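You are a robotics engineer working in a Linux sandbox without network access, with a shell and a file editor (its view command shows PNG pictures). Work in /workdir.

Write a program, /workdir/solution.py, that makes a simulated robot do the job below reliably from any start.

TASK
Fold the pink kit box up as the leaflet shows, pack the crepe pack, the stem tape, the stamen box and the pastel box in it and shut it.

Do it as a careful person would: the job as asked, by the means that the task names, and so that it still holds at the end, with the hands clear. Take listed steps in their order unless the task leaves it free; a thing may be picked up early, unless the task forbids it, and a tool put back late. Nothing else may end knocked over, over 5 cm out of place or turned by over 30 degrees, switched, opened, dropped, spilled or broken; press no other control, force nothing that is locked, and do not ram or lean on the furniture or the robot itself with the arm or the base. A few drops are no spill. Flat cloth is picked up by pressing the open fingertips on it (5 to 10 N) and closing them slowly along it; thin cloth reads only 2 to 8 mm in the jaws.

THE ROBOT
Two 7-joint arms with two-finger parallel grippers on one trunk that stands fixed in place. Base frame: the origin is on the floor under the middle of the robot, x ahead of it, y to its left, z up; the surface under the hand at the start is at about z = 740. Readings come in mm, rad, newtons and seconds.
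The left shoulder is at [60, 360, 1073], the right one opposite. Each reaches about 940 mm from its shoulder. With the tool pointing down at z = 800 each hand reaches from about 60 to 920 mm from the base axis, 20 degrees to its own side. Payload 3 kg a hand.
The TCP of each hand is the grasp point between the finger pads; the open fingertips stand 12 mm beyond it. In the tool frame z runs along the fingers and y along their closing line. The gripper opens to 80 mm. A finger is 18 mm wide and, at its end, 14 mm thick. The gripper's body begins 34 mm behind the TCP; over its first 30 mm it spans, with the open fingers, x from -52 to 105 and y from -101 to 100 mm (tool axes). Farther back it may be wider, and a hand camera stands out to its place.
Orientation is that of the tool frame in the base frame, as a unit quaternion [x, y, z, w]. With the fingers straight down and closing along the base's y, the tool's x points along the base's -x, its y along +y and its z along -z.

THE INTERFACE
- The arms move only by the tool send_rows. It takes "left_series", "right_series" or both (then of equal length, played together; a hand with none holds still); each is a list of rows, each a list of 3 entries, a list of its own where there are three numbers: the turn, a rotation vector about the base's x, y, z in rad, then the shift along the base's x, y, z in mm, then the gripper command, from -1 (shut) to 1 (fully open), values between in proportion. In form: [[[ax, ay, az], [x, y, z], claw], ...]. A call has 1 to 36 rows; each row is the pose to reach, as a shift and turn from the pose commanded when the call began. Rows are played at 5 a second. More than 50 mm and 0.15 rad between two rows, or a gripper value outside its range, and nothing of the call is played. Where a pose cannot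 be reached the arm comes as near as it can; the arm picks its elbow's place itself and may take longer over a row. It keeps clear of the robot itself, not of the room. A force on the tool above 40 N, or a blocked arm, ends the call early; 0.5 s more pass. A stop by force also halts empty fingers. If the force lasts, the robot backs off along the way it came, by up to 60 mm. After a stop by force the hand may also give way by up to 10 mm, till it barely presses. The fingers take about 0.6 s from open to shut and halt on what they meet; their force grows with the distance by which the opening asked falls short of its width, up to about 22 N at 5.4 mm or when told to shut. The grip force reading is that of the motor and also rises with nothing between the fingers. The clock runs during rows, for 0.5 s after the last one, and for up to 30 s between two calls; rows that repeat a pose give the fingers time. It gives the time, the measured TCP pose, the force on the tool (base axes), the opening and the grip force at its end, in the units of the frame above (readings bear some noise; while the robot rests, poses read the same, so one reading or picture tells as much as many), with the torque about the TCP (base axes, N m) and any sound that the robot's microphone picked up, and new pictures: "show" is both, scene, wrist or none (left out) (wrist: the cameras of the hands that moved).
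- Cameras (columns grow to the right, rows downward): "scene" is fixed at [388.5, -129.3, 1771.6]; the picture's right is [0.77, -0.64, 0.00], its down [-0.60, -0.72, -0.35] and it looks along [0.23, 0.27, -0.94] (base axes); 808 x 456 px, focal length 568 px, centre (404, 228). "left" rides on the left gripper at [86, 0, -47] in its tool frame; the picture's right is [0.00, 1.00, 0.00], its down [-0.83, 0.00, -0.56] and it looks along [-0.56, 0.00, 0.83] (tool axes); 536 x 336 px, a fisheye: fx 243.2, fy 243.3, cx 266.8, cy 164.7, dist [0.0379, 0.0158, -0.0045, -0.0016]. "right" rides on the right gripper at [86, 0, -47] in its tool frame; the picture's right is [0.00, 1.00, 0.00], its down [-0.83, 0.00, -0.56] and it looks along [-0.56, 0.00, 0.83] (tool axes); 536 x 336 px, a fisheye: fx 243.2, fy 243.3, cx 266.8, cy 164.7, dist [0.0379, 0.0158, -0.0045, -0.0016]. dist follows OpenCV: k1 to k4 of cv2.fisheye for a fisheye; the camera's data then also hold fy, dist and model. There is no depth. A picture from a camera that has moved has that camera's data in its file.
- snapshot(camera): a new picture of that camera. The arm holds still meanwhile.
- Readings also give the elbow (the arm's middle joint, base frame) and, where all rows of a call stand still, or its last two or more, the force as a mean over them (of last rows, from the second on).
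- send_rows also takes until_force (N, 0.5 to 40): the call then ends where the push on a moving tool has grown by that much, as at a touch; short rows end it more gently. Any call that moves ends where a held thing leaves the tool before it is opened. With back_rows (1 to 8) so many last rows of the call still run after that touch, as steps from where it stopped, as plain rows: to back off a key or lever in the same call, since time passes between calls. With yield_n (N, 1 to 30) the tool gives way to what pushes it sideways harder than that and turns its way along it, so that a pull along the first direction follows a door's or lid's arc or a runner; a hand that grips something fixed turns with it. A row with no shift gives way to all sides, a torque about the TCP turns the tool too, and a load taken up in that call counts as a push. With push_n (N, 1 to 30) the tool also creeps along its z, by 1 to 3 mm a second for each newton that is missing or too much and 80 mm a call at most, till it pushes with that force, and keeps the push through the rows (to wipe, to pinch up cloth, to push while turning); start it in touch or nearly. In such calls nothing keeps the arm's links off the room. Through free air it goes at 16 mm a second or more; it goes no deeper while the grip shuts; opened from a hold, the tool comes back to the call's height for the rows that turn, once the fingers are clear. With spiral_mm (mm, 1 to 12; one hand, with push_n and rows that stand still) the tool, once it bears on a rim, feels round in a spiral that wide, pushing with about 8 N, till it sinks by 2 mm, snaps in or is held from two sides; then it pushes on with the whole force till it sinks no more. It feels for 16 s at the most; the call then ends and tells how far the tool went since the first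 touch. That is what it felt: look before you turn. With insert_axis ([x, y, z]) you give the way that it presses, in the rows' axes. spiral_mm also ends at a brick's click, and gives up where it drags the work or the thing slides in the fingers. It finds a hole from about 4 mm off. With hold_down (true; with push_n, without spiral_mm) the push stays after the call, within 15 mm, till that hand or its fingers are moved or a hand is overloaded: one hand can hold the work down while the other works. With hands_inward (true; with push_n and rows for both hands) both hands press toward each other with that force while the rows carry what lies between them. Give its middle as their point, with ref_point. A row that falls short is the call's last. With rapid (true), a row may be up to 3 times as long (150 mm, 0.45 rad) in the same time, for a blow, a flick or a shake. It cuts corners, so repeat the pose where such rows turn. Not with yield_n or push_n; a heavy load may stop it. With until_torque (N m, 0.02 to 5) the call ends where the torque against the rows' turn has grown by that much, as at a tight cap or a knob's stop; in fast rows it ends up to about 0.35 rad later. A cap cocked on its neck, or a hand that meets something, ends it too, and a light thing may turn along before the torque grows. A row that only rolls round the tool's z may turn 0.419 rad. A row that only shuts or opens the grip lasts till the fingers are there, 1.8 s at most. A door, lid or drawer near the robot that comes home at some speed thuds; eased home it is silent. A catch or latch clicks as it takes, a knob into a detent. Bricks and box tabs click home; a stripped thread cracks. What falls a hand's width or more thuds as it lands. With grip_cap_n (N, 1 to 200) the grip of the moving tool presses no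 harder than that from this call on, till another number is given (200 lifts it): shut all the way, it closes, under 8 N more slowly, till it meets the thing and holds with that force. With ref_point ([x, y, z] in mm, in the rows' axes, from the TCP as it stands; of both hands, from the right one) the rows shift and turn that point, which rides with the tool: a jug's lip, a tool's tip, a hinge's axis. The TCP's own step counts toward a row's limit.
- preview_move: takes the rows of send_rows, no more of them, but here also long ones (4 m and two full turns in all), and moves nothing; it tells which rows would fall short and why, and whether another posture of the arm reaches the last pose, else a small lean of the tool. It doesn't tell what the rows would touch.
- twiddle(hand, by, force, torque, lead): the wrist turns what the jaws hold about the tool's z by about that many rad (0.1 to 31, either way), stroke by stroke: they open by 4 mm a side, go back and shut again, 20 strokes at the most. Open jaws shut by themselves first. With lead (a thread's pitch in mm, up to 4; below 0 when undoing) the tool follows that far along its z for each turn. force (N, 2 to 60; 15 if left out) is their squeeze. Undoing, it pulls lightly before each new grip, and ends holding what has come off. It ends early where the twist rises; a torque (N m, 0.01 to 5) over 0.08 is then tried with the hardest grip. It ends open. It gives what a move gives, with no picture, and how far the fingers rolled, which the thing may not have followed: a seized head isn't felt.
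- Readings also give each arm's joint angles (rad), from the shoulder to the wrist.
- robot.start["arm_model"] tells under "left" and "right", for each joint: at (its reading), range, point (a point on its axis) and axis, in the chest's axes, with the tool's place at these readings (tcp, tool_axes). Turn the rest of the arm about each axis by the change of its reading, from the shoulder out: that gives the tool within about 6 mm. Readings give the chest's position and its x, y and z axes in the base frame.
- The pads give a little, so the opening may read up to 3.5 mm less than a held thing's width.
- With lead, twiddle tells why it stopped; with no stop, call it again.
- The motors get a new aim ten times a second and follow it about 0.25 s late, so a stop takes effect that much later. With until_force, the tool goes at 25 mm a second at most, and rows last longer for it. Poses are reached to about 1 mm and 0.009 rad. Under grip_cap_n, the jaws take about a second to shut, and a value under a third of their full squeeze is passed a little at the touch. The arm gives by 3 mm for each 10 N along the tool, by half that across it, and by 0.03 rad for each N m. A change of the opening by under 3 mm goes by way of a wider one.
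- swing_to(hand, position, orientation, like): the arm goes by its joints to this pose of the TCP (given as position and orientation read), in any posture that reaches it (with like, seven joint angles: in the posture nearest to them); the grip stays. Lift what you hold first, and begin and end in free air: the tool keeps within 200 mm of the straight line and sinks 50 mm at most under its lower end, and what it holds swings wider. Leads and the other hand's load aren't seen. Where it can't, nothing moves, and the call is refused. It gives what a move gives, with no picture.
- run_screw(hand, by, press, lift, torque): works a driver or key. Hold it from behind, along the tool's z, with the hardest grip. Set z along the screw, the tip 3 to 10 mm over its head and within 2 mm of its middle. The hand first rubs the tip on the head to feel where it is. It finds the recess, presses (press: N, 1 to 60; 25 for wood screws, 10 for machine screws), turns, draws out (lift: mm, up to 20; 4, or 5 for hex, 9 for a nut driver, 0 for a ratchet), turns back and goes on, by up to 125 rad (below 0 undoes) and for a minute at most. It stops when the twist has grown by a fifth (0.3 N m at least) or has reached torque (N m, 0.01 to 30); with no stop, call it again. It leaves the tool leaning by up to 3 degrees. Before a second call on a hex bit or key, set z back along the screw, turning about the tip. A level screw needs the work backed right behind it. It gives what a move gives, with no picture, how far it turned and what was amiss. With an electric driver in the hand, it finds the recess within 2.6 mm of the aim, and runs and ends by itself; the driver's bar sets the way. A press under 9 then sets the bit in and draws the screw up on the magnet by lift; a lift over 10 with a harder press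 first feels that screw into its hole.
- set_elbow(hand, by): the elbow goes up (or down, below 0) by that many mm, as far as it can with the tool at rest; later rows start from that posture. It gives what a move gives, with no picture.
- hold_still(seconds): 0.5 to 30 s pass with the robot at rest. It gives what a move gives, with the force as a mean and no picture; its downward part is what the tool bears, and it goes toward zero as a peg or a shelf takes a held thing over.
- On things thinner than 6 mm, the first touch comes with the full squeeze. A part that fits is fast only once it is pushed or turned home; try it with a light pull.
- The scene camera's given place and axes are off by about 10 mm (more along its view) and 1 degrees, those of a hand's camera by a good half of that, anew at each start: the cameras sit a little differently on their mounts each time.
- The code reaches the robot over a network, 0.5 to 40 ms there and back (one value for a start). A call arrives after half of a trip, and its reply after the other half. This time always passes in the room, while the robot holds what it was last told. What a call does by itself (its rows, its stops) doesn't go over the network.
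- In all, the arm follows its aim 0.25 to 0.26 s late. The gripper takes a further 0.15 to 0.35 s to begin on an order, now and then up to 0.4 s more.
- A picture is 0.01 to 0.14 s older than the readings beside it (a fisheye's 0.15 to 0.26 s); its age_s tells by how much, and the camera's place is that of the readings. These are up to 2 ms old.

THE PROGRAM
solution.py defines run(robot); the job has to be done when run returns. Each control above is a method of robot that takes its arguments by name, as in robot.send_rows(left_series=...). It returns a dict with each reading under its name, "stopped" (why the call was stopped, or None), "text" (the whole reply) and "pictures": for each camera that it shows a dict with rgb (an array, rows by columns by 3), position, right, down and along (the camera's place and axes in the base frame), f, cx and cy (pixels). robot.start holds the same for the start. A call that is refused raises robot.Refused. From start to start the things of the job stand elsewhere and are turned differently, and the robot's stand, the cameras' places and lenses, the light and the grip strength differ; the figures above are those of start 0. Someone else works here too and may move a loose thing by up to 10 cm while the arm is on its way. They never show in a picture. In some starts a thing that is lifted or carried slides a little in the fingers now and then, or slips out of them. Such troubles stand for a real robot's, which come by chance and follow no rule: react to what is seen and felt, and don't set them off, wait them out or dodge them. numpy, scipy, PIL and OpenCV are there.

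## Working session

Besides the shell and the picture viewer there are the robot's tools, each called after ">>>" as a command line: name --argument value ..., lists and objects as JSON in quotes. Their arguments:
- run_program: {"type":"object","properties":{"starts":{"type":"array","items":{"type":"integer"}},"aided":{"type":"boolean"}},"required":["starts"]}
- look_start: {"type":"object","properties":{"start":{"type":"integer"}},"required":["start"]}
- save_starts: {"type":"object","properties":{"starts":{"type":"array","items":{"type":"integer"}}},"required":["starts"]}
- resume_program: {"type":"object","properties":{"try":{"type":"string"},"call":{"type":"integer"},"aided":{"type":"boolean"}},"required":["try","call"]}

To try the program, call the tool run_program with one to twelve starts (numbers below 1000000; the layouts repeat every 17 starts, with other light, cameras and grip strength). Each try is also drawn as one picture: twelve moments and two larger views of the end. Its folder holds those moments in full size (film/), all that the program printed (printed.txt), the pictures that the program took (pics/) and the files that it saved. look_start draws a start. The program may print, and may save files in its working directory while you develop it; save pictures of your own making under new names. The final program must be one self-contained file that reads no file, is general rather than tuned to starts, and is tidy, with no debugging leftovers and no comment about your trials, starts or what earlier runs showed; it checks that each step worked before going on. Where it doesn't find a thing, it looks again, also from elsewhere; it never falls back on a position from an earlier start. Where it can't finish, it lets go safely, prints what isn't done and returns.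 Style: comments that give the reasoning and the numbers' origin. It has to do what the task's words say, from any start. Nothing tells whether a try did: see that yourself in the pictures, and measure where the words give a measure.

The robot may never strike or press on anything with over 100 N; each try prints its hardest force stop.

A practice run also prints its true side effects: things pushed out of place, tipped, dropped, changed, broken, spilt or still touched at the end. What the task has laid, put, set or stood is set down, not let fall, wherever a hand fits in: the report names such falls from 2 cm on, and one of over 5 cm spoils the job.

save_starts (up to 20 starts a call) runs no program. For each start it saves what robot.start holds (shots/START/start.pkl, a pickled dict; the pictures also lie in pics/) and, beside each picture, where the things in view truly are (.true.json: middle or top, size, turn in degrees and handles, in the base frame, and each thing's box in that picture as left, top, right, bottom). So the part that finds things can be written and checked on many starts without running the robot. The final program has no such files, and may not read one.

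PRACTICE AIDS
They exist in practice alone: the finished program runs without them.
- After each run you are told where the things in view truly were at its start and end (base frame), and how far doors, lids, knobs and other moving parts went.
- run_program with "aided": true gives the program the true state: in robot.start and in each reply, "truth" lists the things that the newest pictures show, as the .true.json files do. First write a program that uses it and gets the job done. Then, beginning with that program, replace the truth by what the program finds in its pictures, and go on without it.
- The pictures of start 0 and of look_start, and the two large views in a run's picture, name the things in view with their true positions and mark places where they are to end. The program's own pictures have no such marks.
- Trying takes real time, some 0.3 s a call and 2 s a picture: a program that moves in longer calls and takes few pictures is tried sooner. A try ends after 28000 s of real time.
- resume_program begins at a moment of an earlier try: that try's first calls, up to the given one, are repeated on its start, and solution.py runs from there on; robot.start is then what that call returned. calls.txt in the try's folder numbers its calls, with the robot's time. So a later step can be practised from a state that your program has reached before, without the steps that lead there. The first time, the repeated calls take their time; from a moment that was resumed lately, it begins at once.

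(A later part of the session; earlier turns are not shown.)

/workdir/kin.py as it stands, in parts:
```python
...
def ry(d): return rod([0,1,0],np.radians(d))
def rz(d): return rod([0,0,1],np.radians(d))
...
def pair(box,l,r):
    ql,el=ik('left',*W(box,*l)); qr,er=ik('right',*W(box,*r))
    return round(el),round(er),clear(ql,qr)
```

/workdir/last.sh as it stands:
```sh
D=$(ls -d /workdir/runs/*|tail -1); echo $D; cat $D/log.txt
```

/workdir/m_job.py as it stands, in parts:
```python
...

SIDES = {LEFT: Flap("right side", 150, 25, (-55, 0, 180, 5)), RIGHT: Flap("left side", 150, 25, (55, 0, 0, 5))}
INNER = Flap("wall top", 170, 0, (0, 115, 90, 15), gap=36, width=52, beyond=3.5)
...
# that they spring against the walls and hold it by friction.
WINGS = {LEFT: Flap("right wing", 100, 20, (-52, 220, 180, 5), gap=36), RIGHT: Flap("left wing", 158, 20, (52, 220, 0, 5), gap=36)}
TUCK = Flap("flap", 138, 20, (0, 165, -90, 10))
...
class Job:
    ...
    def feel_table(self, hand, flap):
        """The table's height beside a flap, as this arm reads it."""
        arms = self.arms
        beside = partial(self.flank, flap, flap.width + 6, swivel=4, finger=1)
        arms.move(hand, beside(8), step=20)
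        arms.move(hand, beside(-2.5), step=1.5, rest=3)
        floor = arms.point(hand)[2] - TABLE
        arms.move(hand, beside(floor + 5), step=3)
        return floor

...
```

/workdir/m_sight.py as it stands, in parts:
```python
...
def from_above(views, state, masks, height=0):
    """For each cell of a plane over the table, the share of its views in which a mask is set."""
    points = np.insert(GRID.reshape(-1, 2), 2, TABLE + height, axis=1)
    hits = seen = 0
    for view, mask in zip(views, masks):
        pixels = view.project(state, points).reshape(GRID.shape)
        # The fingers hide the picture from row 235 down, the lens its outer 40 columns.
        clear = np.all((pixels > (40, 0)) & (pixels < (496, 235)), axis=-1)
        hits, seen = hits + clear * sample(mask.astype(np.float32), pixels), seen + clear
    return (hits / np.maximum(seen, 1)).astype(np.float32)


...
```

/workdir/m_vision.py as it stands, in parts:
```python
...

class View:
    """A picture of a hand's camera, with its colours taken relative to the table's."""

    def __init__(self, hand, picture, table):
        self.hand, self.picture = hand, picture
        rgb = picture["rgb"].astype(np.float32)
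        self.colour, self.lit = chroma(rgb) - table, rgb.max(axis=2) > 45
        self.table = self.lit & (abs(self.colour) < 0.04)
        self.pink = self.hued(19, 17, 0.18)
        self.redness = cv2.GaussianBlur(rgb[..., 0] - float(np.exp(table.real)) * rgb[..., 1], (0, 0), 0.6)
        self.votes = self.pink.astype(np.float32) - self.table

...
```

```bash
    print(*[str(np.round(np.asarray(x,float),1).tolist()).replace(' ','') if isinstance(x,(np.ndarray,float,np.floating)) else x for x in a],file=LOG,flush=True)
ab=lambda n:''.join(w[0] for w in n.split())
class Counted:
    def __init__(s,r,n): s.r,s.n,s.start,s.Refused,s.TT=r,n,r.start,r.Refused,{}; s.eat(r.start)
    def eat(s,o):
        s.TT.update({t['name'].replace('pink kit box ','').replace('lid wing','wing').replace('lid flap','flap'):t for t in o.get('truth',[])})
        for c,p in o.get('pictures',{}).items(): p['n']=s.n
    def __getattr__(s,k):
        def f(**a):
            o=getattr(s.r,k)(**a); s.n+=1; s.eat(o); return o
        return f
class Dev(Job):
    def __init__(s,robot):
        super().__init__(robot); s.old=[]; s.rec=[]
        tg=s.arms.together
        def t(paths,*a,**k):
            f=sys._getframe(1); how=f.f_code.co_name
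            while f.f_code.co_name in('move','travel','rise'): f=f.f_back
            try: r=tg(paths,*a,**k)
            except Trouble as e:
                s.note('!!',f,paths); log('!!',[l[:130] for l in s.arms.now['text'].split('\n') if not l.startswith(('left_','right_','time','chest','left joints','right joints','truth','stops so'))],*[np.array(s.arms.now[h+'_joint angles']) for h in paths]); raise
            if how not in('travel','rise') and f.f_code.co_name!='let_go': s.note('  ',f,paths)
            return r
        s.arms.together=t
    def true(s):
        T=s.robot.TT
        if 'pink kit box' not in T: return ''
        b=T['pink kit box']; p=[ab(n)+'=%.0f'%t['now'] for n,t in sorted(T.items()) if abs(t.get('now',0))>.9]; old,s.old=s.old,p
        return ' '.join([*(str(int(v)) for v in [*b['centre'],b['yaw'],b.get('tilt',0)]),'|',*[w for w in p if w not in old],*[w.split('=')[0]+'=0' for w in old if w.split('=')[0] not in [q.split('=')[0] for q in p]]])
    def note(s,pre,f,hs):
        a=s.arms
        log(pre,s.robot.n,'%s:%d'%(f.f_code.co_name,f.f_lineno),*[x for h in hs for x in (h[0].upper(),s.box.local(a.point(h)),'F',a.force(h)@s.box.axes,'g%.1f'%a.now[h+'_opening'])],s.true(),*[l[:60] for l in a.now['text'].split('\n') if not l.startswith(('left','right','time','chest','truth','stop'))],(a.now['stopped'] or '')[:50])
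    def until(s,done,attempt,look,**k):
        def at():
            try: attempt()
            except Trouble as e: log('!! attempt:',s.robot.n,str(e)[:70]); raise
        return super().until(done,at,look,**k)
    def seen(s,what,views,st):
        T=s.robot.TT; b=T.get('pink kit box')
        log(what,s.robot.n,vec(*(st[k] for k in PLACE)),*(['d',vec(*(st[k] for k in PLACE))-[*b['centre'][:2],b['yaw']]] if b else []),'mis%.3f'%misfit(views,st),
            *[ab(n)+'=%.0f'%st[n]+('/%.0f'%T[n]['now'] if n in T else '') for n in PANELS if (abs(st[n]-T[n].get('now',0))>3.5 if n in T else abs(st[n]-s.shown.get(n,0))>3)])
        s.shown=dict(st)
    shown={}
def hook(j):
    global track,fit
    tr,ft,fd=track,fit,Item.find
    def track(views,state,*a,**k):
        st=tr(views,state,*a,**k); j.seen('V '+sys._getframe(1).f_code.co_name,views,st)
        j.rec.append(('track',[(v.hand,v.picture['n'],v.picture['position']) for v in views],dict(state),a,dict(st),dict(j.robot.TT))); return st
    def fit(views,state,doubt,*a):
        st=ft(views,state,doubt,*a)
        if sys._getframe(1).f_code.co_name=='calibrate':
            j.seen('V cal',views,st); log('V mount',vec(*(st[k]*(1 if k[1]<3 else 10) for k in MOUNT[views[0].hand])))
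            j.rec.append(('cal',[(v.hand,v.picture['n'],v.picture['position']) for v in views],dict(state),(doubt,*a),dict(st),dict(j.robot.TT)))
        return st
    def find(it,chart):
        f=fd(it,chart); t=j.robot.TT.get(it.name)
        log('I',j.robot.n,it.name,len(chart.views),f and vec(*f.origin[:2],f.yaw),*(['d',vec(*(f.origin[:2]-t['centre'][:2]),0 if it.round else wrap(f.yaw-t['yaw'],180)),t['centre'][2]] if f and t else []))
        j.rec.append(('find',[(v.hand,v.picture['n'],v.picture['position']) for v in chart.views],dict(chart.state),it.name,f and (*f.origin[:2],f.yaw),dict(j.robot.TT))); return f
    Item.find=find
def run(robot):
    r=Counted(robot,SAVED['n'] if SAVED else 0); j=Dev(r); hook(j); marks={}
    if SAVED:
        j.state,j.table=SAVED['state'],SAVED['table']
    steps=list(j.steps()); k=-1
    try:
        for k,(name,step) in enumerate(steps):
            if not FIRST<=k<LAST: continue
            marks[k]=dict(n=r.n,state={a:float(b) for a,b in j.state.items()},table={a:complex(b) for a,b in j.table.items()})
            log('##',k,name,r.n,'t=%.0f cpu=%.0f'%(j.arms.now['time'],time.process_time()))
            if name.startswith(('pack','make')) and not j.chart: j.survey()
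            step()
        else:
            log('## DONE',r.n,'t=%.0f'%j.arms.now['time'])
    except Trouble as e: log('## FAILED',k,e); print('FAILED',k,e)
    except Exception: log('## ERROR',traceback.format_exc()[-600:]); print('ERROR')
    pickle.dump((marks,j.rec,j.table),open('rec.pkl','wb'))
    j.let_go(); j.arms.travel(ASIDE,height=HIGH)
E
cat > mk.py <<'E'
# mk.py [last]            dev build from the beginning
# mk.py RUN first [last]  dev build resuming RUN at step first
# mk.py final
import sys,pickle,py_compile,glob
a=sys.argv[1:]; src=''.join(open('/workdir/'+f).read() for f in('m_motion.py','m_vision.py','m_sight.py','m_job.py'))
if a!=['final']:
    saved,first,last=None,0,99
    if a and '_' in a[0]:
        first=int(a[1]); saved=pickle.load(open(f'/workdir/runs/{a[0]}/rec.pkl','rb'))[0][first]; a=a[2:]; print('call',saved['n'])
    if a: last=int(a[0])
    src+=open('/workdir/dev.py').read()+f'SAVED={saved!r}\nFIRST,LAST={first},{last}\n'
open('/workdir/solution.py','w').write(src); py_compile.compile('/workdir/solution.py',doraise=True)
E
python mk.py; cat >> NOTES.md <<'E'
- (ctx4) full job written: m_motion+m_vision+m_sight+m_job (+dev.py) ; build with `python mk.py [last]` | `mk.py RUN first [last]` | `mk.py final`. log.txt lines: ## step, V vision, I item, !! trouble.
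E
python -c "
import solution,pickle
from solution import *
st=pickle.load(open('shots/11/start.pkl','rb')); p=st['pictures']['right']
v=View('right',p,table_chroma(p['rgb'])); s=dict.fromkeys([*PLACE,*PANELS,*MOUNT[LEFT],*MOUNT[RIGHT]],0.)
t=time.time(); c=Chart([v],s); print(c.free_spot(*PARKING))
for i in ITEMS: f=Item(*i).find(c); print(i[0],f and (f.origin,f.yaw),time.time()-t)
p=st['pictures']['left']; w=View('left',p,table_chroma(p['rgb'])); q=search([v,w],s); print([q[k] for k in PLACE],misfit([v,w],q),time.time()-t); q=track([v,w],q,['lid']); print([q[k] for k in PLACE],misfit([v,w],q),time.time()-t)
"
```

```text
(array([ 720., -245.]), np.float32(94.922485))
crepe pack (array([660.375, -62.   , 740.   ]), np.float64(-15.0)) 0.06834816932678223
pastel box (array([ 585.875, -220.5  ,  740.   ]), np.float64(12.75)) 0.11596560478210449
stamen box (array([ 781. , -142.5,  740. ]), np.float64(-25.5)) 0.15306353569030762
stem tape (array([836.25, -34.  , 740.  ]), np.float64(0.0)) 0.1927015781402588
[np.float64(570.0), np.float64(190.0), np.float64(71.25)] 0.017027457784413016 1.0689756870269775
[np.float64(561.7533643479892), np.float64(184.4567284732861), np.float64(69.66873045987334)] 0.01858202408485525 1.2149596214294434
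```

>>> run_program --starts '[2]' --aided true

```text
start 2: the program ran to its end; ended at 699 s after 359 calls; force stops 0; side effects: none; picture: runs/039_start2/film.png
truly, at the start (base frame, mm): pink kit box middle [605.0, 191.0, 741.0], turned 32.0 degrees; crepe pack middle [509.0, -184.0, 748.0], turned 84.0 degrees; pink kit box inside top [605.0, 192.0, 743.0], turned 32.0 degrees; stem tape middle [750.0, -182.0, 748.0], turned 102.0 degrees; stamen box middle [574.0, -74.0, 748.0], turned 16.0 degrees; pastel box middle [734.0, -47.0, 748.0], turned 77.0 degrees; pink kit box left back ear middle [450.0, 218.0, 741.0], turned to 0.0 degrees (shut 90.0, open 0.0); pink kit box left side middle [506.0, 128.0, 741.0], turned to 0.0 degrees (shut 90.0, open 0.0); pink kit box back wall middle [548.0, 281.0, 741.0], turned to -0.0 degrees (shut 90.0, open 0.0); pink kit box left lid wing middle [402.0, 313.0, 741.0], turned to 0.0 degrees (shut 90.0, open 0.0); pink kit box lid middle [494.0, 368.0, 741.0], turned to 0.0 degrees (shut 90.0, open 0.0); pink kit box left front ear middle [564.0, 37.0, 741.0], turned to -0.0 degrees (shut 90.0, open 0.0); pink kit box front wall middle [663.0, 100.0, 741.0], turned to -0.0 degrees (shut 90.0, open 0.0); pink kit box right back ear middle [647.0, 344.0, 741.0], turned to 0.0 degrees (shut 90.0, open 0.0); pink kit box right side middle [704.0, 253.0, 741.0], turned to 0.0 degrees (shut 90.0, open 0.0); pink kit box wall top middle [678.0, 76.0, 741.0], turned to -0.0 degrees (shut 90.0, open 0.0)
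truly, at the end (base frame, mm): pink kit box middle [640.0, 200.0, 742.0], turned 95.0 degrees; crepe pack middle [509.0, -184.0, 748.0], turned 84.0 degrees; pink kit box inside top [638.0, 199.0, 743.0], turned 95.0 degrees; stem tape middle [750.0, -182.0, 748.0], turned 102.0 degrees; stamen box middle [574.0, -74.0, 748.0], turned 16.0 degrees; pastel box middle [734.0, -47.0, 748.0], turned 77.0 degrees; pink kit box right lid wing middle [419.0, 288.0, 742.0], turned to 0.6 degrees (shut 90.0, open 0.0); pink kit box left lid wing middle [437.0, 75.0, 742.0], turned to 0.3 degrees (shut 90.0, open 0.0); pink kit box right back ear middle [554.0, 256.0, 767.0], turned to 85.2 degrees (shut 90.0, open 0.0); pink kit box right side middle [632.0, 291.0, 767.0], turned to 89.4 degrees (shut 90.0, open 0.0); pink kit box left back ear middle [565.0, 130.0, 767.0], turned to 86.0 degrees (shut 90.0, open 0.0); pink kit box left side middle [647.0, 108.0, 767.0], turned to 90.3 degrees (shut 90.0, open 0.0); pink kit box lid middle [431.0, 182.0, 742.0], turned to 0.0 degrees (shut 90.0, open 0.0)
truly, parts that move: pink kit box left back ear turns from 90 (shut) to 0 (open) degrees: 0 at the start, -33.5 to 145.3 on the way, 86 at the end; pink kit box left side turns from 90 (shut) to 0 (open) degrees: 0 at the start, 0 to 148 on the way, 90.3 at the end; pink kit box back wall turns from 90 (shut) to 0 (open) degrees: -0 at the start, -0.3 to 2.7 on the way, -0.1 at the end; pink kit box left lid wing turns from 90 (shut) to 0 (open) degrees: 0 at the start, 0 to 0.3 on the way, 0.3 at the end; pink kit box lid turns from 90 (shut) to 0 (open) degrees: 0 at the start, -0.1 to 0.3 on the way, 0 at the end; pink kit box left front ear turns from 90 (shut) to 0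 (open) degrees: -0 at the start, -33.5 to 146.3 on the way, 89.6 at the end; pink kit box front wall turns from 90 (shut) to 0 (open) degrees: -0 at the start, -0 to 90.5 on the way, 89.4 at the end; pink kit box right back ear turns from 90 (shut) to 0 (open) degrees: 0 at the start, -24.5 to 144.2 on the way, 85.2 at the end
FAILED 11 the box has moved
```

```bash
cd /workdir; sh last.sh | grep -v '^  ' | cut -c1-150
```

```text
/workdir/runs/039_start2
## 0 find the blank and the items 0 t=0 cpu=0
V cal 16 [605.6,190.7,32.3] d [0.6,-0.3,0.3] mis0.000
V mount [-3.8,-1.5,3.9,9.1,-0.4,-2.1]
V cal 28 [606.8,191.7,32.3] d [1.8,0.7,0.3] mis0.000
V mount [6.8,0.1,-11.1,4.1,3.0,4.4]
I 37 crepe pack 3 [510.1,-182.5,84.0] d [1.1,1.5,0.0] 748.0
I 37 pastel box 3 [736.0,-45.2,78.0] d [2.0,1.8,1.0] 748.0
I 37 stamen box 3 [575.0,-72.5,16.5] d [1.0,1.5,0.5] 748.0
I 37 stem tape 3 [751.4,-180.4,0.0] d [1.4,1.6,0.0] 748.0
## 1 make room for folding 37 t=56 cpu=3
V look 41 [606.0,191.6,32.2] d [1.0,0.6,0.2] mis0.001
V look 50 [533.0,241.6,35.7] d [1.0,0.6,-0.3] mis0.001
V look 59 [535.3,270.4,63.5] d [1.3,0.4,0.5] mis0.001
V look 68 [544.3,306.2,92.0] d [1.3,1.2,0.0] mis0.001
V look 77 [520.3,240.8,95.6] d [1.3,0.8,-0.4] mis0.001
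V cal 89 [519.8,240.2,95.6] d [0.8,0.2,-0.4] mis0.000
V mount [-3.7,-1.0,3.9,8.0,-0.1,-1.2]
V cal 101 [520.3,241.6,95.8] d [1.3,1.6,-0.2] mis0.000
V mount [6.2,0.5,-11.2,3.2,1.1,7.1]
## 2 raise the right side 101 t=157 cpu=5
V hover 104 [520.3,240.0,95.7] d [1.3,-0.0,-0.3] mis0.033
V look 126 [520.1,240.3,95.8] d [1.1,1.3,-0.2] mis0.001
## 3 raise the left side 126 t=221 cpu=6
V hover 129 [520.9,241.1,96.0] d [1.9,2.1,-0.0] mis0.026
!! 141 pry:811 R [-141.8,-1.3,26.7] F [-8.7,0.6,1.2] g50.3 520 240 741 96 0 | ls=38 
!! ['right hand out of reach, approached as far as the arm can: row 16 (row 16: the arm would meet the other arm; short by 4.0 mm and 0'] [0.0,1.0,0.9
!! attempt: 141 a pose is out of the arm's reach
V look 147 [518.1,254.2,96.0] d [1.1,1.2,-0.0] mis0.001
V hover 150 [518.8,254.6,96.1] d [1.8,1.6,0.1] mis0.030
V look 163 [519.1,255.3,96.3] d [1.1,1.3,0.3] mis0.001
## 4 fold the right back ear in 163 t=299 cpu=7
V hover 166 [518.1,255.5,96.5] d [0.1,1.5,0.5] mis0.002
V look 178 [519.3,255.6,97.2] d [0.3,0.6,0.2] mis0.001
## 5 fold the left front ear in 178 t=334 cpu=7
V hover 181 [519.8,255.8,97.4] d [0.8,0.8,0.4] mis0.004
V look 193 [519.4,260.1,98.2] d [0.4,1.1,0.2] mis0.001
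## 6 fold the right front ear in 193 t=371 cpu=8
V hover 196 [519.6,259.0,98.0] d [0.6,0.0,0.0] mis0.007
V look 208 [519.4,260.4,97.3] d [1.4,1.4,0.3] mis0.001
## 7 fold the left back ear in 208 t=407 cpu=8
V hover 211 [519.0,261.5,97.4] d [1.0,2.5,0.4] mis0.002
V look 223 [519.0,264.1,97.0] d [1.0,1.1,-0.0] mis0.001
## 8 crease the inner wall 223 t=444 cpu=9
V hover 226 [518.6,263.3,96.9] d [0.6,0.3,-0.1] mis0.002
V look 248 [518.7,264.3,97.0] d [0.7,1.3,-0.0] mis0.001 wt=95/90 iw=-2/4
## 9 raise and lock the front wall 248 t=513 cpu=9
V hover 251 [518.2,263.6,97.0] d [0.2,0.6,-0.0] mis0.004 wt=95/90 iw=-2/4
V look 290 [515.5,264.2,97.2] d [0.5,1.2,0.2] mis0.001
## 10 slide the box out for the wings 290 t=610 cpu=10
V hover 293 [516.7,264.1,97.2] d [1.7,1.1,0.2] mis0.001
V look 302 [640.0,200.8,94.9] d [0.0,0.8,-0.1] mis0.001
## 11 raise the right wing 302 t=632 cpu=11
V hover 305 [639.6,198.0,94.4] d [-0.4,-2.0,-0.6] mis0.044
!! attempt: 305 the box has moved
V look 311 [640.1,200.3,94.9] d [0.1,0.3,-0.1] mis0.001
V hover 314 [639.7,198.3,94.4] d [-0.3,-1.7,-0.6] mis0.045
!! attempt: 314 the box has moved
V look 320 [640.1,200.4,94.9] d [0.1,0.4,-0.1] mis0.001
V hover 323 [639.6,197.7,94.3] d [-0.4,-2.3,-0.7] mis0.044
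!! attempt: 323 the box has moved
V look 329 [640.1,200.4,94.9] d [0.1,0.4,-0.1] mis0.001
V hover 332 [639.7,198.9,94.5] d [-0.3,-1.1,-0.5] mis0.047
!! attempt: 332 the box has moved
V look 338 [640.1,200.4,94.9] d [0.1,0.4,-0.1] mis0.001 wt=91/87
V hover 341 [639.5,197.7,94.3] d [-0.5,-2.3,-0.7] mis0.047 wt=91/87
!! attempt: 341 the box has moved
V look 347 [640.4,200.2,94.9] d [0.4,0.2,-0.1] mis0.001 wt=92/87
V hover 350 [639.6,198.2,94.4] d [-0.4,-1.8,-0.6] mis0.046 wt=92/87
!! attempt: 350 the box has moved
V look 356 [640.1,200.3,94.9] d [0.1,0.3,-0.1] mis0.001 wt=94/87
## FAILED 11 the box has moved
```

```bash
cd /workdir; sh last.sh | grep '^  ' | awk '$1>104 && $1<146 || $1>226 && $1<300' | cut -c1-140; python -c "
from kin import *
def dn(c,l=0): return rz(c)@ry(l)@np.diag([1.,-1,-1])
for x,l in ((55,5),(58,8),(60,10)):
  for box in ((520,240,96),(520,260,91),(510,250,99)):
    print(x,l,box,pair(box,((x,0,3),dn(0,l)),((-141,0,27),dn(180))),pair(box,((141,0,27),dn(0)),((-x,0,3),dn(180,l))))
"
```

```text
   105 feel_table:783 L [159.4,1.0,7.5] F [-0.4,1.0,-0.2] g50.1 519 240 742 96 0 | 
   106 feel_table:784 L [159.7,0.8,0.4] F [-0.4,2.1,9.1] g49.9 519 240 742 96 0 | 
   107 feel_table:786 L [160.1,-0.0,5.2] F [-0.1,-0.1,0.1] g50.1 519 240 742 96 0 | 
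   108 hold:751 R [-52.7,-1.5,14.2] F [0.0,0.5,0.4] g80.1 519 240 742 96 0 | 
   109 hold:752 R [-53.1,-1.7,3.7] F [-2.0,1.3,11.3] g79.9 519 240 741 96 0 | 
   110 hold:754 R [-53.0,-1.7,3.6] F [-4.0,3.0,17.0] g79.9 519 240 741 96 0 | 
   111 pry:796 L [158.6,0.7,2.7] F [-0.0,0.1,-0.0] g50.1 519 240 741 96 0 | 
   112 pry:798 L [157.3,0.5,2.0] F [0.3,0.4,0.9] g50.1 519 240 741 96 0 | 
   113 pry:801 L [153.0,0.2,1.9] F [7.3,-0.1,1.5] g49.9 519 240 741 96 0 | 
   114 pry:809 L [152.1,0.6,5.1] F [7.9,0.8,-0.5] g49.9 519 240 741 96 0 | rs=7 
   115 pry:810 L [152.0,-0.5,5.0] F [7.4,-1.1,-0.6] g50.1 519 240 741 96 0 | rs=6 
   116 pry:811 L [135.7,0.1,33.4] F [8.4,-0.1,3.0] g49.8 519 239 741 96 0 | ls=1 rs=46 
   117 pry:815 L [159.6,-0.2,35.7] F [-0.0,-0.4,-1.1] g50.1 519 239 741 96 0 | rs=20 
   118 attempt:829 L [66.3,-0.4,23.8] F [8.2,2.6,9.9] g49.8 520 239 741 96 0 | rbe=-19 rfe=-19 rs=144 
   120 attempt:831 L [156.0,-0.1,42.7] F [-1.0,-0.9,-1.1] g49.9 520 239 741 96 0 | rbe=-11 rfe=-11 rs=86 
   130 feel_table:783 R [-160.3,-0.5,8.0] F [-0.2,-0.4,-0.1] g49.9 519 239 742 96 0 | 
   131 feel_table:784 R [-160.2,-1.3,0.2] F [-1.6,1.3,6.6] g50.1 519 239 742 96 0 | 
   132 feel_table:786 R [-160.1,-1.3,4.8] F [-0.1,1.0,0.3] g50.1 519 239 742 96 0 | 
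   133 hold:751 L [54.1,1.7,13.3] F [-0.7,0.1,1.1] g79.9 519 239 742 96 0 | 
   134 hold:752 L [54.5,0.8,3.8] F [0.4,4.7,16.9] g79.6 520 239 741 96 0 | 
   135 hold:754 L [54.5,0.8,3.7] F [0.9,3.6,22.6] g79.6 520 239 741 96 0 | 
   136 pry:796 R [-158.4,-1.2,2.8] F [-0.2,-0.0,-0.4] g50.1 520 239 741 96 0 | 
   137 pry:798 R [-157.3,-1.1,1.4] F [-0.1,0.5,-0.9] g50.1 520 239 741 96 0 | 
   138 pry:801 R [-154.8,-1.8,0.9] F [-8.7,-0.4,-0.0] g50.0 520 239 741 96 0 | ls=0 
   139 pry:809 R [-154.2,-2.0,3.6] F [-8.6,-0.8,-0.4] g50.0 520 240 741 96 0 | ls=6 
   140 pry:810 R [-153.7,-0.4,3.7] F [-8.9,0.1,1.7] g49.9 520 240 741 96 0 | 
   227 feel_table:783 L [0.5,-205.2,8.9] F [-0.3,-0.6,-0.1] g36.0 518 263 742 97 0 | 
   228 feel_table:784 L [0.2,-205.0,0.1] F [0.4,2.0,4.4] g36.0 518 263 742 97 0 | 
   229 feel_table:786 L [0.6,-204.4,5.2] F [-0.6,-0.7,0.8] g36.2 518 263 742 97 0 | 
   230 hold:751 R [5.8,115.4,13.1] F [0.1,-0.1,-0.4] g79.7 518 263 742 97 0 | 
   231 hold:752 R [5.7,115.1,5.1] F [-2.2,1.0,13.0] g79.3 518 263 741 97 0 | 
   232 hold:754 R [5.7,115.1,5.0] F [-5.8,3.1,21.3] g79.3 518 263 741 97 0 | 
   233 pry:796 L [0.2,-203.9,2.3] F [-0.3,-0.1,-0.0] g36.2 518 263 741 97 0 | 
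   234 pry:798 L [0.4,-202.4,1.8] F [-0.9,0.3,0.4] g36.2 518 263 741 97 0 | 
   235 pry:801 L [1.1,-197.8,2.8] F [-0.5,-7.5,0.0] g36.0 518 264 741 97 0 | 
   236 pry:809 L [1.7,-197.4,5.8] F [-0.2,-6.9,0.9] g36.0 518 264 742 97 0 | fw=2 wt=1 
   237 pry:810 L [-0.0,-197.4,6.4] F [0.9,-7.8,-0.1] g36.0 518 264 742 97 0 | fw=3 iw=1 wt=2 
   238 pry:811 L [0.1,-179.6,36.4] F [-1.1,-7.0,3.3] g36.1 518 264 741 97 0 | iw=16 wt=32 fw=0 
   239 pry:815 L [-0.3,-204.0,35.8] F [0.0,0.3,-0.3] g36.0 518 264 741 97 0 | iw=3 wt=13 
   240 attempt:829 L [-0.3,-103.3,18.0] F [1.4,0.1,3.1] g35.9 518 264 741 97 0 | iw=12 lfe=95 ls=86 rfe=95 wt=148 
   242 attempt:831 L [-0.1,-202.9,46.5] F [0.6,-0.3,-0.3] g36.2 518 264 741 97 0 | fw=1 iw=4 lfe=87 rfe=86 rs=86 wt=90 
   252 feel_table:783 L [1.8,-152.0,8.0] F [-1.1,-0.6,0.0] g50.0 517 263 741 97 0 | fw=0 
   253 feel_table:784 L [0.5,-150.9,0.4] F [-0.2,3.3,7.2] g49.8 515 263 741 97 0 | wt=91 
   254 feel_table:786 L [0.8,-151.0,5.0] F [-0.2,0.3,0.7] g50.1 515 263 741 97 0 | wt=90 
   255 hold:751 R [3.8,114.7,13.6] F [0.1,-0.8,0.1] g79.8 515 263 741 97 0 | 
   256 hold:752 R [4.4,114.4,5.4] F [-4.3,1.4,13.4] g79.7 515 263 741 97 0 | 
   257 hold:754 R [4.4,114.4,5.3] F [-5.1,0.4,18.7] g79.8 515 263 741 97 0 | 
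   258 pry:796 L [1.4,-150.2,3.5] F [0.1,-0.1,0.0] g50.1 515 263 741 97 0 | 
   259 pry:798 L [0.2,-148.0,1.2] F [0.6,-0.6,0.2] g50.1 515 263 741 97 0 | wt=93 
   260 pry:801 L [0.6,-141.8,1.0] F [0.1,-0.5,0.5] g50.1 515 263 741 97 0 | fw=2 wt=99 
   261 pry:801 L [0.5,-140.7,1.9] F [0.2,-5.7,0.0] g50.1 515 263 741 97 0 | wt=100 
   262 pry:801 L [0.6,-140.2,2.2] F [1.0,-7.7,-0.2] g50.0 515 263 742 97 0 | 
   263 pry:809 L [0.9,-139.4,5.1] F [1.3,-6.4,-0.2] g50.7 514 263 744 97 2 | bw=2 
   264 pry:810 L [-0.0,-139.1,5.4] F [-0.1,-7.2,-1.2] g49.7 514 263 744 97 2 | fw=3 wt=102 
   265 pry:811 L [-0.1,-107.3,43.1] F [-1.4,-3.5,0.8] g50.3 513 264 743 97 1 | fw=64 wt=90 bw=0 
   266 pry:815 L [0.0,-150.5,45.8] F [-0.1,-0.2,0.1] g50.0 513 264 741 97 0 | fw=30 
   268 attempt:877 L [0.9,-50.3,62.5] F [0.9,-4.8,1.2] g79.9 513 264 745 97 3 | bw=3 fw=75 lfe=88 rfe=88 wt=88 
   270 attempt:880 L [1.0,-57.6,57.1] F [-0.3,-3.8,0.3] g60.6 513 264 745 97 2 | bw=2 fw=78 lfe=89 rfe=89 wt=86 
   271 attempt:880 L [1.1,-61.7,54.2] F [1.1,-2.0,0.2] g49.8 513 264 745 97 2 | fw=79 iw=5 lfe=90 ls=87 rs=87 wt=87 
   272 attempt:880 L [0.4,-65.6,52.5] F [0.9,-2.0,0.3] g42.8 513 264 744 97 2 | fw=78 iw=6 lfe=89 ls=88 rs=88 wt=90 
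   273 attempt:881 L [-1.3,-60.5,25.9] F [-0.5,0.3,3.6] g42.3 513 264 741 97 0 | fw=88 iw=36 lfe=90 ls=91 rfe=90 rs=91 wt=98 bw=0 
   274 attempt:883 L [-1.0,-63.5,20.5] F [0.3,1.5,4.2] g36.8 513 264 741 97 0 | iw=47 
   275 attempt:883 L [-0.7,-66.9,15.1] F [0.6,1.7,2.9] g30.5 513 264 741 97 0 | fw=89 iw=58 
   276 attempt:884 L [-0.6,-67.6,14.5] F [0.8,7.2,4.7] g23.2 514 264 741 97 0 | iw=63 wt=96 
   277 attempt:888 L [-0.5,-68.5,15.5] F [1.9,2.6,5.8] g25.0 514 264 741 97 0 | iw=64 
   278 attempt:888 L [-0.6,-68.7,16.6] F [-0.4,5.9,8.3] g21.0 514 264 741 97 0 | iw=68 wt=93 
   279 attempt:888 L [-0.4,-69.6,18.3] F [3.4,5.0,12.8] g22.6 514 264 741 97 0 | iw=70 wt=92 
   280 attempt:888 L [-0.7,-72.7,19.1] F [-0.3,2.2,10.9] g12.5 514 264 741 97 0 | iw=102 ls=90 rs=88 wt=72 
   281 attempt:888 L [-0.8,-75.3,18.0] F [1.5,4.4,8.3] g10.0 514 264 741 97 0 | fw=90 iw=108 
   282 attempt:888 L [-1.1,-74.5,17.0] F [1.0,12.3,10.2] g10.0 515 264 742 97 0 | iw=104 wt=76 
   283 attempt:888 L [-1.1,-76.0,16.1] F [0.1,3.5,6.0] g10.0 515 264 741 97 0 | iw=94 rs=89 wt=87 heard: click, click 
   284 attempt:889 L [-1.1,-75.5,15.8] F [-0.0,2.2,3.2] g9.2 515 264 741 97 0 | 
   294 pinch:840 L [91.0,11.4,27.6] F [-0.3,-0.7,0.1] g40.2 515 263 742 97 0 | fw=89 iw=92 
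   295 pinch:841 L [91.0,11.5,27.7] F [-0.2,-0.2,0.2] g2.7 514 263 742 97 0 | 
   296 attempt:742 L [12.0,-107.2,29.1] F [-0.1,-0.1,-0.3] g2.7 639 199 742 95 0 | 
55 5 (520, 240, 96) (0, 0, (24, 'wrist', 'wrist')) (0, 0, (37, 'wrist', 'wrist'))
55 5 (520, 260, 91) (0, 0, (34, 'wrist', 'wrist')) (0, 0, (42, 'wrist', 'wrist'))
55 5 (510, 250, 99) (0, 0, (19, 'wrist', 'wrist')) (0, 0, (35, 'wrist', 'wrist'))
58 8 (520, 240, 96) (0, 0, (33, 'wrist', 'wrist')) (0, 0, (42, 'wrist', 'wrist'))
58 8 (520, 260, 91) (0, 0, (34, 'wrist', 'j7')) (0, 0, (49, 'wrist', 'wrist'))
58 8 (510, 250, 99) (0, 0, (29, 'wrist', 'wrist')) (0, 0, (40, 'wrist', 'wrist'))
60 10 (520, 240, 96) (0, 0, (42, 'wrist', 'j7')) (0, 0, (45, 'wrist', 'wrist'))
60 10 (520, 260, 91) (0, 0, (36, 'wrist', 'j7')) (0, 0, (53, 'wrist', 'wrist'))
60 10 (510, 250, 99) (0, 0, (39, 'wrist', 'j7')) (0, 0, (43, 'wrist', 'wrist'))
```

```bash
cd /workdir; cat > rep.py <<'E'
def rep(f,*pairs):
    s=open('/workdir/'+f).read()
    for a,b in zip(pairs[::2],pairs[1::2]):
        assert s.count(a)==1,(s.count(a),a); s=s.replace(a,b)
    open('/workdir/'+f,'w').write(s)
E
python - <<'E'
from rep import rep
rep('m_vision.py',"""        self.table = self.lit & (abs""","""        self.lit[FINGER_ROW:] = False
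        self.table = self.lit & (abs""","""class View:""","""FINGER_ROW = 232   # the fingers fill much of a hand camera's picture from this row down


class View:""")
rep('m_sight.py',"""        # The fingers hide the picture from row 235 down, the lens its outer 40 columns.
        clear = np.all((pixels > (40, 0)) & (pixels < (496, 235)), axis=-1)""","""        clear = np.all((pixels > (40, 0)) & (pixels < (496, FINGER_ROW)), axis=-1)   # within the lens's circle""")
rep('m_job.py',"(-55, 0, 180, 5)","(-59, 0, 180, 10)","(55, 0, 0, 5)","(59, 0, 0, 10)","flap.width + 6, swivel=4","flap.width + 14, swivel=4",
"(-52, 220, 180, 5)","(-55, 220, 180, 10)","(52, 220, 0, 5)","(55, 220, 0, 10)")
E
python mk.py 039_start2 11
```

```text
call 302
```

>>> resume_program --try "039_start2" --call 302 --aided true

```text
start 2: the program ran to its end; ended at 1224 s after 267 calls; force stops 1, the hardest at 40 N; side effects: none; picture: runs/040_start2/film.png
truly, at the start (base frame, mm): pink kit box middle [605.0, 191.0, 741.0], turned 32.0 degrees; crepe pack middle [509.0, -184.0, 748.0], turned 84.0 degrees; pink kit box inside top [605.0, 192.0, 743.0], turned 32.0 degrees; stem tape middle [750.0, -182.0, 748.0], turned 102.0 degrees; stamen box middle [574.0, -74.0, 748.0], turned 16.0 degrees; pastel box middle [734.0, -47.0, 748.0], turned 77.0 degrees; pink kit box left back ear middle [450.0, 218.0, 741.0], turned to 0.0 degrees (shut 90.0, open 0.0); pink kit box left side middle [506.0, 128.0, 741.0], turned to 0.0 degrees (shut 90.0, open 0.0); pink kit box back wall middle [548.0, 281.0, 741.0], turned to -0.0 degrees (shut 90.0, open 0.0); pink kit box left lid wing middle [402.0, 313.0, 741.0], turned to 0.0 degrees (shut 90.0, open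 0.0); pink kit box lid middle [494.0, 368.0, 741.0], turned to 0.0 degrees (shut 90.0, open 0.0); pink kit box left front ear middle [564.0, 37.0, 741.0], turned to -0.0 degrees (shut 90.0, open 0.0); pink kit box front wall middle [663.0, 100.0, 741.0], turned to -0.0 degrees (shut 90.0, open 0.0); pink kit box right back ear middle [647.0, 344.0, 741.0], turned to 0.0 degrees (shut 90.0, open 0.0); pink kit box right side middle [704.0, 253.0, 741.0], turned to 0.0 degrees (shut 90.0, open 0.0); pink kit box wall top middle [678.0, 76.0, 741.0], turned to -0.0 degrees (shut 90.0, open 0.0)
truly, at the end (base frame, mm): pink kit box wall top middle [485.0, 89.0, 792.0], turned to 95.0 degrees (shut 90.0, open 0.0); pink kit box front wall middle [486.0, 86.0, 767.0], turned to 89.5 degrees (shut 90.0, open 0.0); pink kit box inner wall middle [485.0, 93.0, 767.0], turned to 84.1 degrees (shut 90.0, open 0.0); pink kit box back wall middle [458.0, 247.0, 767.0], turned to 90.2 degrees (shut 90.0, open 0.0); pink kit box left side middle [382.0, 151.0, 767.0], turned to 90.0 degrees (shut 90.0, open 0.0); pink kit box left lid wing middle [386.0, 154.0, 769.0], turned to 91.5 degrees (shut 90.0, open 0.0); pink kit box lid middle [471.0, 171.0, 789.0], turned to 92.3 degrees (shut 90.0, open 0.0)
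truly, parts that move: pink kit box left back ear turns from 90 (shut) to 0 (open) degrees: 0 at the start, -33.5 to 145.3 on the way, 89.7 at the end; pink kit box left side turns from 90 (shut) to 0 (open) degrees: 0 at the start, 0 to 148 on the way, 90 at the end; pink kit box back wall turns from 90 (shut) to 0 (open) degrees: -0 at the start, -0.3 to 90.5 on the way, 90.2 at the end; pink kit box left lid wing turns from 90 (shut) to 0 (open) degrees: 0 at the start, 0 to 154.3 on the way, 91.5 at the end; pink kit box lid turns from 90 (shut) to 0 (open) degrees: 0 at the start, -0.7 to 92.3 on the way, 92.3 at the end; pink kit box left front ear turns from 90 (shut) to 0 (open) degrees: -0 at the start, -33.5 to 146.3 on the way, 89.6 at the end; pink kit box front wall turns from 90 (shut) to 0 (open) degrees: -0 at the start, -0 to 90.5 on the way, 89.5 at the end; pink kit box right back ear turns from 90 (shut) to 0 (open) degrees: 0 at the start, -24.5 to 144.2 on the way, 89.7 at the end
```

```bash
cd /workdir; sh last.sh | grep -v '^  ' | cut -c1-150
```

```text
/workdir/runs/040_start2
## 11 raise the right wing 302 t=632 cpu=1
V hover 305 [639.8,198.3,94.4] d [-0.2,-1.7,-0.6] mis0.007 rfe=88 fw=89 iw=95
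!! attempt: 317 the right wing does not come up
V look 323 [640.4,199.2,94.9] d [0.4,1.2,-0.1] mis0.001 rw=0/4
V hover 326 [640.0,195.9,94.6] d [0.0,-2.1,-0.4] mis0.007 rw=0/4
V look 348 [640.1,198.2,94.8] d [0.1,1.2,-0.2] mis0.002
## 12 raise the left wing 348 t=731 cpu=2
V hover 351 [639.4,200.6,95.2] d [-0.6,3.6,0.2] mis0.006
V look 373 [640.5,199.6,94.9] d [0.5,0.6,-0.1] mis0.002
## 13 turn the box for packing 373 t=796 cpu=2
V hover 376 [638.0,200.2,95.5] d [-2.0,1.2,0.5] mis0.002
V look 385 [531.1,204.6,60.9] d [60.1,34.6,50.9] mis0.445 ls=87/90 lfe=86/90 iw=95/92
V look 389 [471.4,170.9,10.6] d [0.4,0.9,0.6] mis0.002 wt=91/88 iw=96/92
## 14 raise the flap 389 t=821 cpu=4
V hover 392 [471.4,170.2,10.3] d [0.4,0.2,0.3] mis0.009 wt=91/88 iw=96/92
V look 415 [471.9,170.3,10.5] d [0.9,1.3,0.5] mis0.002 rfe=86/90 lfe=86/90 wt=91/88 iw=96/92
## 15 pack the crepe pack 415 t=885 cpu=5
I 424 crepe pack 3 [511.2,-183.6,84.0] d [2.2,0.4,0.0] 748.0
I 424 pastel box 3 [735.6,-45.8,78.0] d [1.6,1.2,1.0] 748.0
I 424 stamen box 3 [575.4,-72.5,17.2] d [1.4,1.5,1.2] 748.0
I 424 stem tape 3 [751.8,-179.2,30.0] d [1.8,2.8,0.0] 748.0
I 427 crepe pack 1 [509.9,-183.4,84.0] d [0.9,0.6,0.0] 748.0
I 442 crepe pack 3 [478.8,218.0,10.5] d [-0.2,3.0,-0.5] 751.0
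I 442 pastel box 3 [736.0,-45.0,75.0] d [2.0,2.0,-2.0] 748.0
I 442 stamen box 3 [575.0,-72.5,16.5] d [1.0,1.5,0.5] 748.0
I 442 stem tape 3 [751.8,-179.6,6.8] d [1.8,2.4,0.0] 748.0
## 16 pack the pastel box 442 t=934 cpu=6
I 445 pastel box 1 [734.5,-45.8,78.0] d [0.5,1.2,1.0] 748.0
I 460 crepe pack 3 [478.4,218.4,13.5] d [-0.6,3.4,2.5] 751.0
I 460 pastel box 3 [475.5,146.0,-78.0] d [2.5,1.0,2.0] 751.0
I 460 stamen box 3 [575.0,-72.9,16.5] d [1.0,1.1,0.5] 748.0
I 460 stem tape 3 [751.8,-179.6,-26.2] d [1.8,2.4,0.0] 748.0
## 17 pack the stamen box 460 t=967 cpu=7
I 463 stamen box 1 [574.6,-72.8,16.5] d [0.6,1.2,0.5] 748.0
I 478 crepe pack 3 [479.2,218.0,12.0] d [0.2,3.0,1.0] 751.0
I 478 pastel box 3 [474.6,147.1,100.5] d [0.6,2.1,0.5] 751.0
I 478 stamen box 3 [525.2,161.6,12.0] d [1.2,2.6,2.0] 751.0
I 478 stem tape 3 [751.8,-179.6,-10.5] d [1.8,2.4,0.0] 748.0
## 18 pack the stem tape 478 t=1002 cpu=8
I 481 stem tape 1 [747.8,-180.0,5.2] d [-2.2,2.0,0.0] 748.0
I 496 crepe pack 3 [479.2,217.2,10.5] d [0.2,2.2,-0.5] 751.0
I 496 pastel box 3 [475.0,147.0,102.0] d [1.0,2.0,2.0] 751.0
I 496 stamen box 3 [525.4,162.0,9.0] d [1.4,3.0,-1.0] 751.0
I 496 stem tape 3 [420.0,145.8,-33.0] d [1.0,0.8,0.0] 751.0
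## 19 shut the lid 496 t=1038 cpu=8
V hover 499 [472.5,169.1,10.6] d [1.5,0.1,0.6] mis0.002 lbe=82/86 rfe=86/90 lfe=86/90 wt=91/88 iw=96/92
!! 524 attempt:1029 L [1.0,4.5,77.7] F [-2.5,15.4,37.3] g50.0 473 168 741 10 0 | f=92 stopped in row 14 (left hand): the force on the to
!! ['stopped in row 14 (left hand): the force on the tool passed its limit at 40 N (the readings are from after the stop); the commande'] [-1.1,0.8,1.
!! attempt: 524 stopped in row 14 (left hand): the force on the tool passed its limit 
V look 530 [475.4,169.0,10.5] d [2.4,2.0,0.5] mis0.043 lbe=82/86 rfe=85/90 lfe=85/90 wt=91/95 iw=96/84 bw=121/90 l=0/57 rw=71/87 lw=98/92
V look 534 [471.8,167.6,-169.7] d [-1.2,0.6,-179.7] mis0.058 ls=86/90 rbe=84/89 lbe=82/89 rfe=86/90 lfe=86/90 fw=77/90 iw=98/84 bw=110/78 l=9/57 rw=58
V look 538 [474.6,169.2,10.2] d [1.6,2.2,0.2] mis0.025 lbe=85/89 rfe=85/90 lfe=83/90 wt=91/95 iw=97/84 bw=120/78 l=-11/57 rw=60/87
V look 566 [472.9,167.3,10.0] d [0.9,1.3,0.0] mis0.003 rbe=86/90 lbe=85/89 wt=91/95 iw=96/84 l=89/92
## DONE 566 t=1218
```

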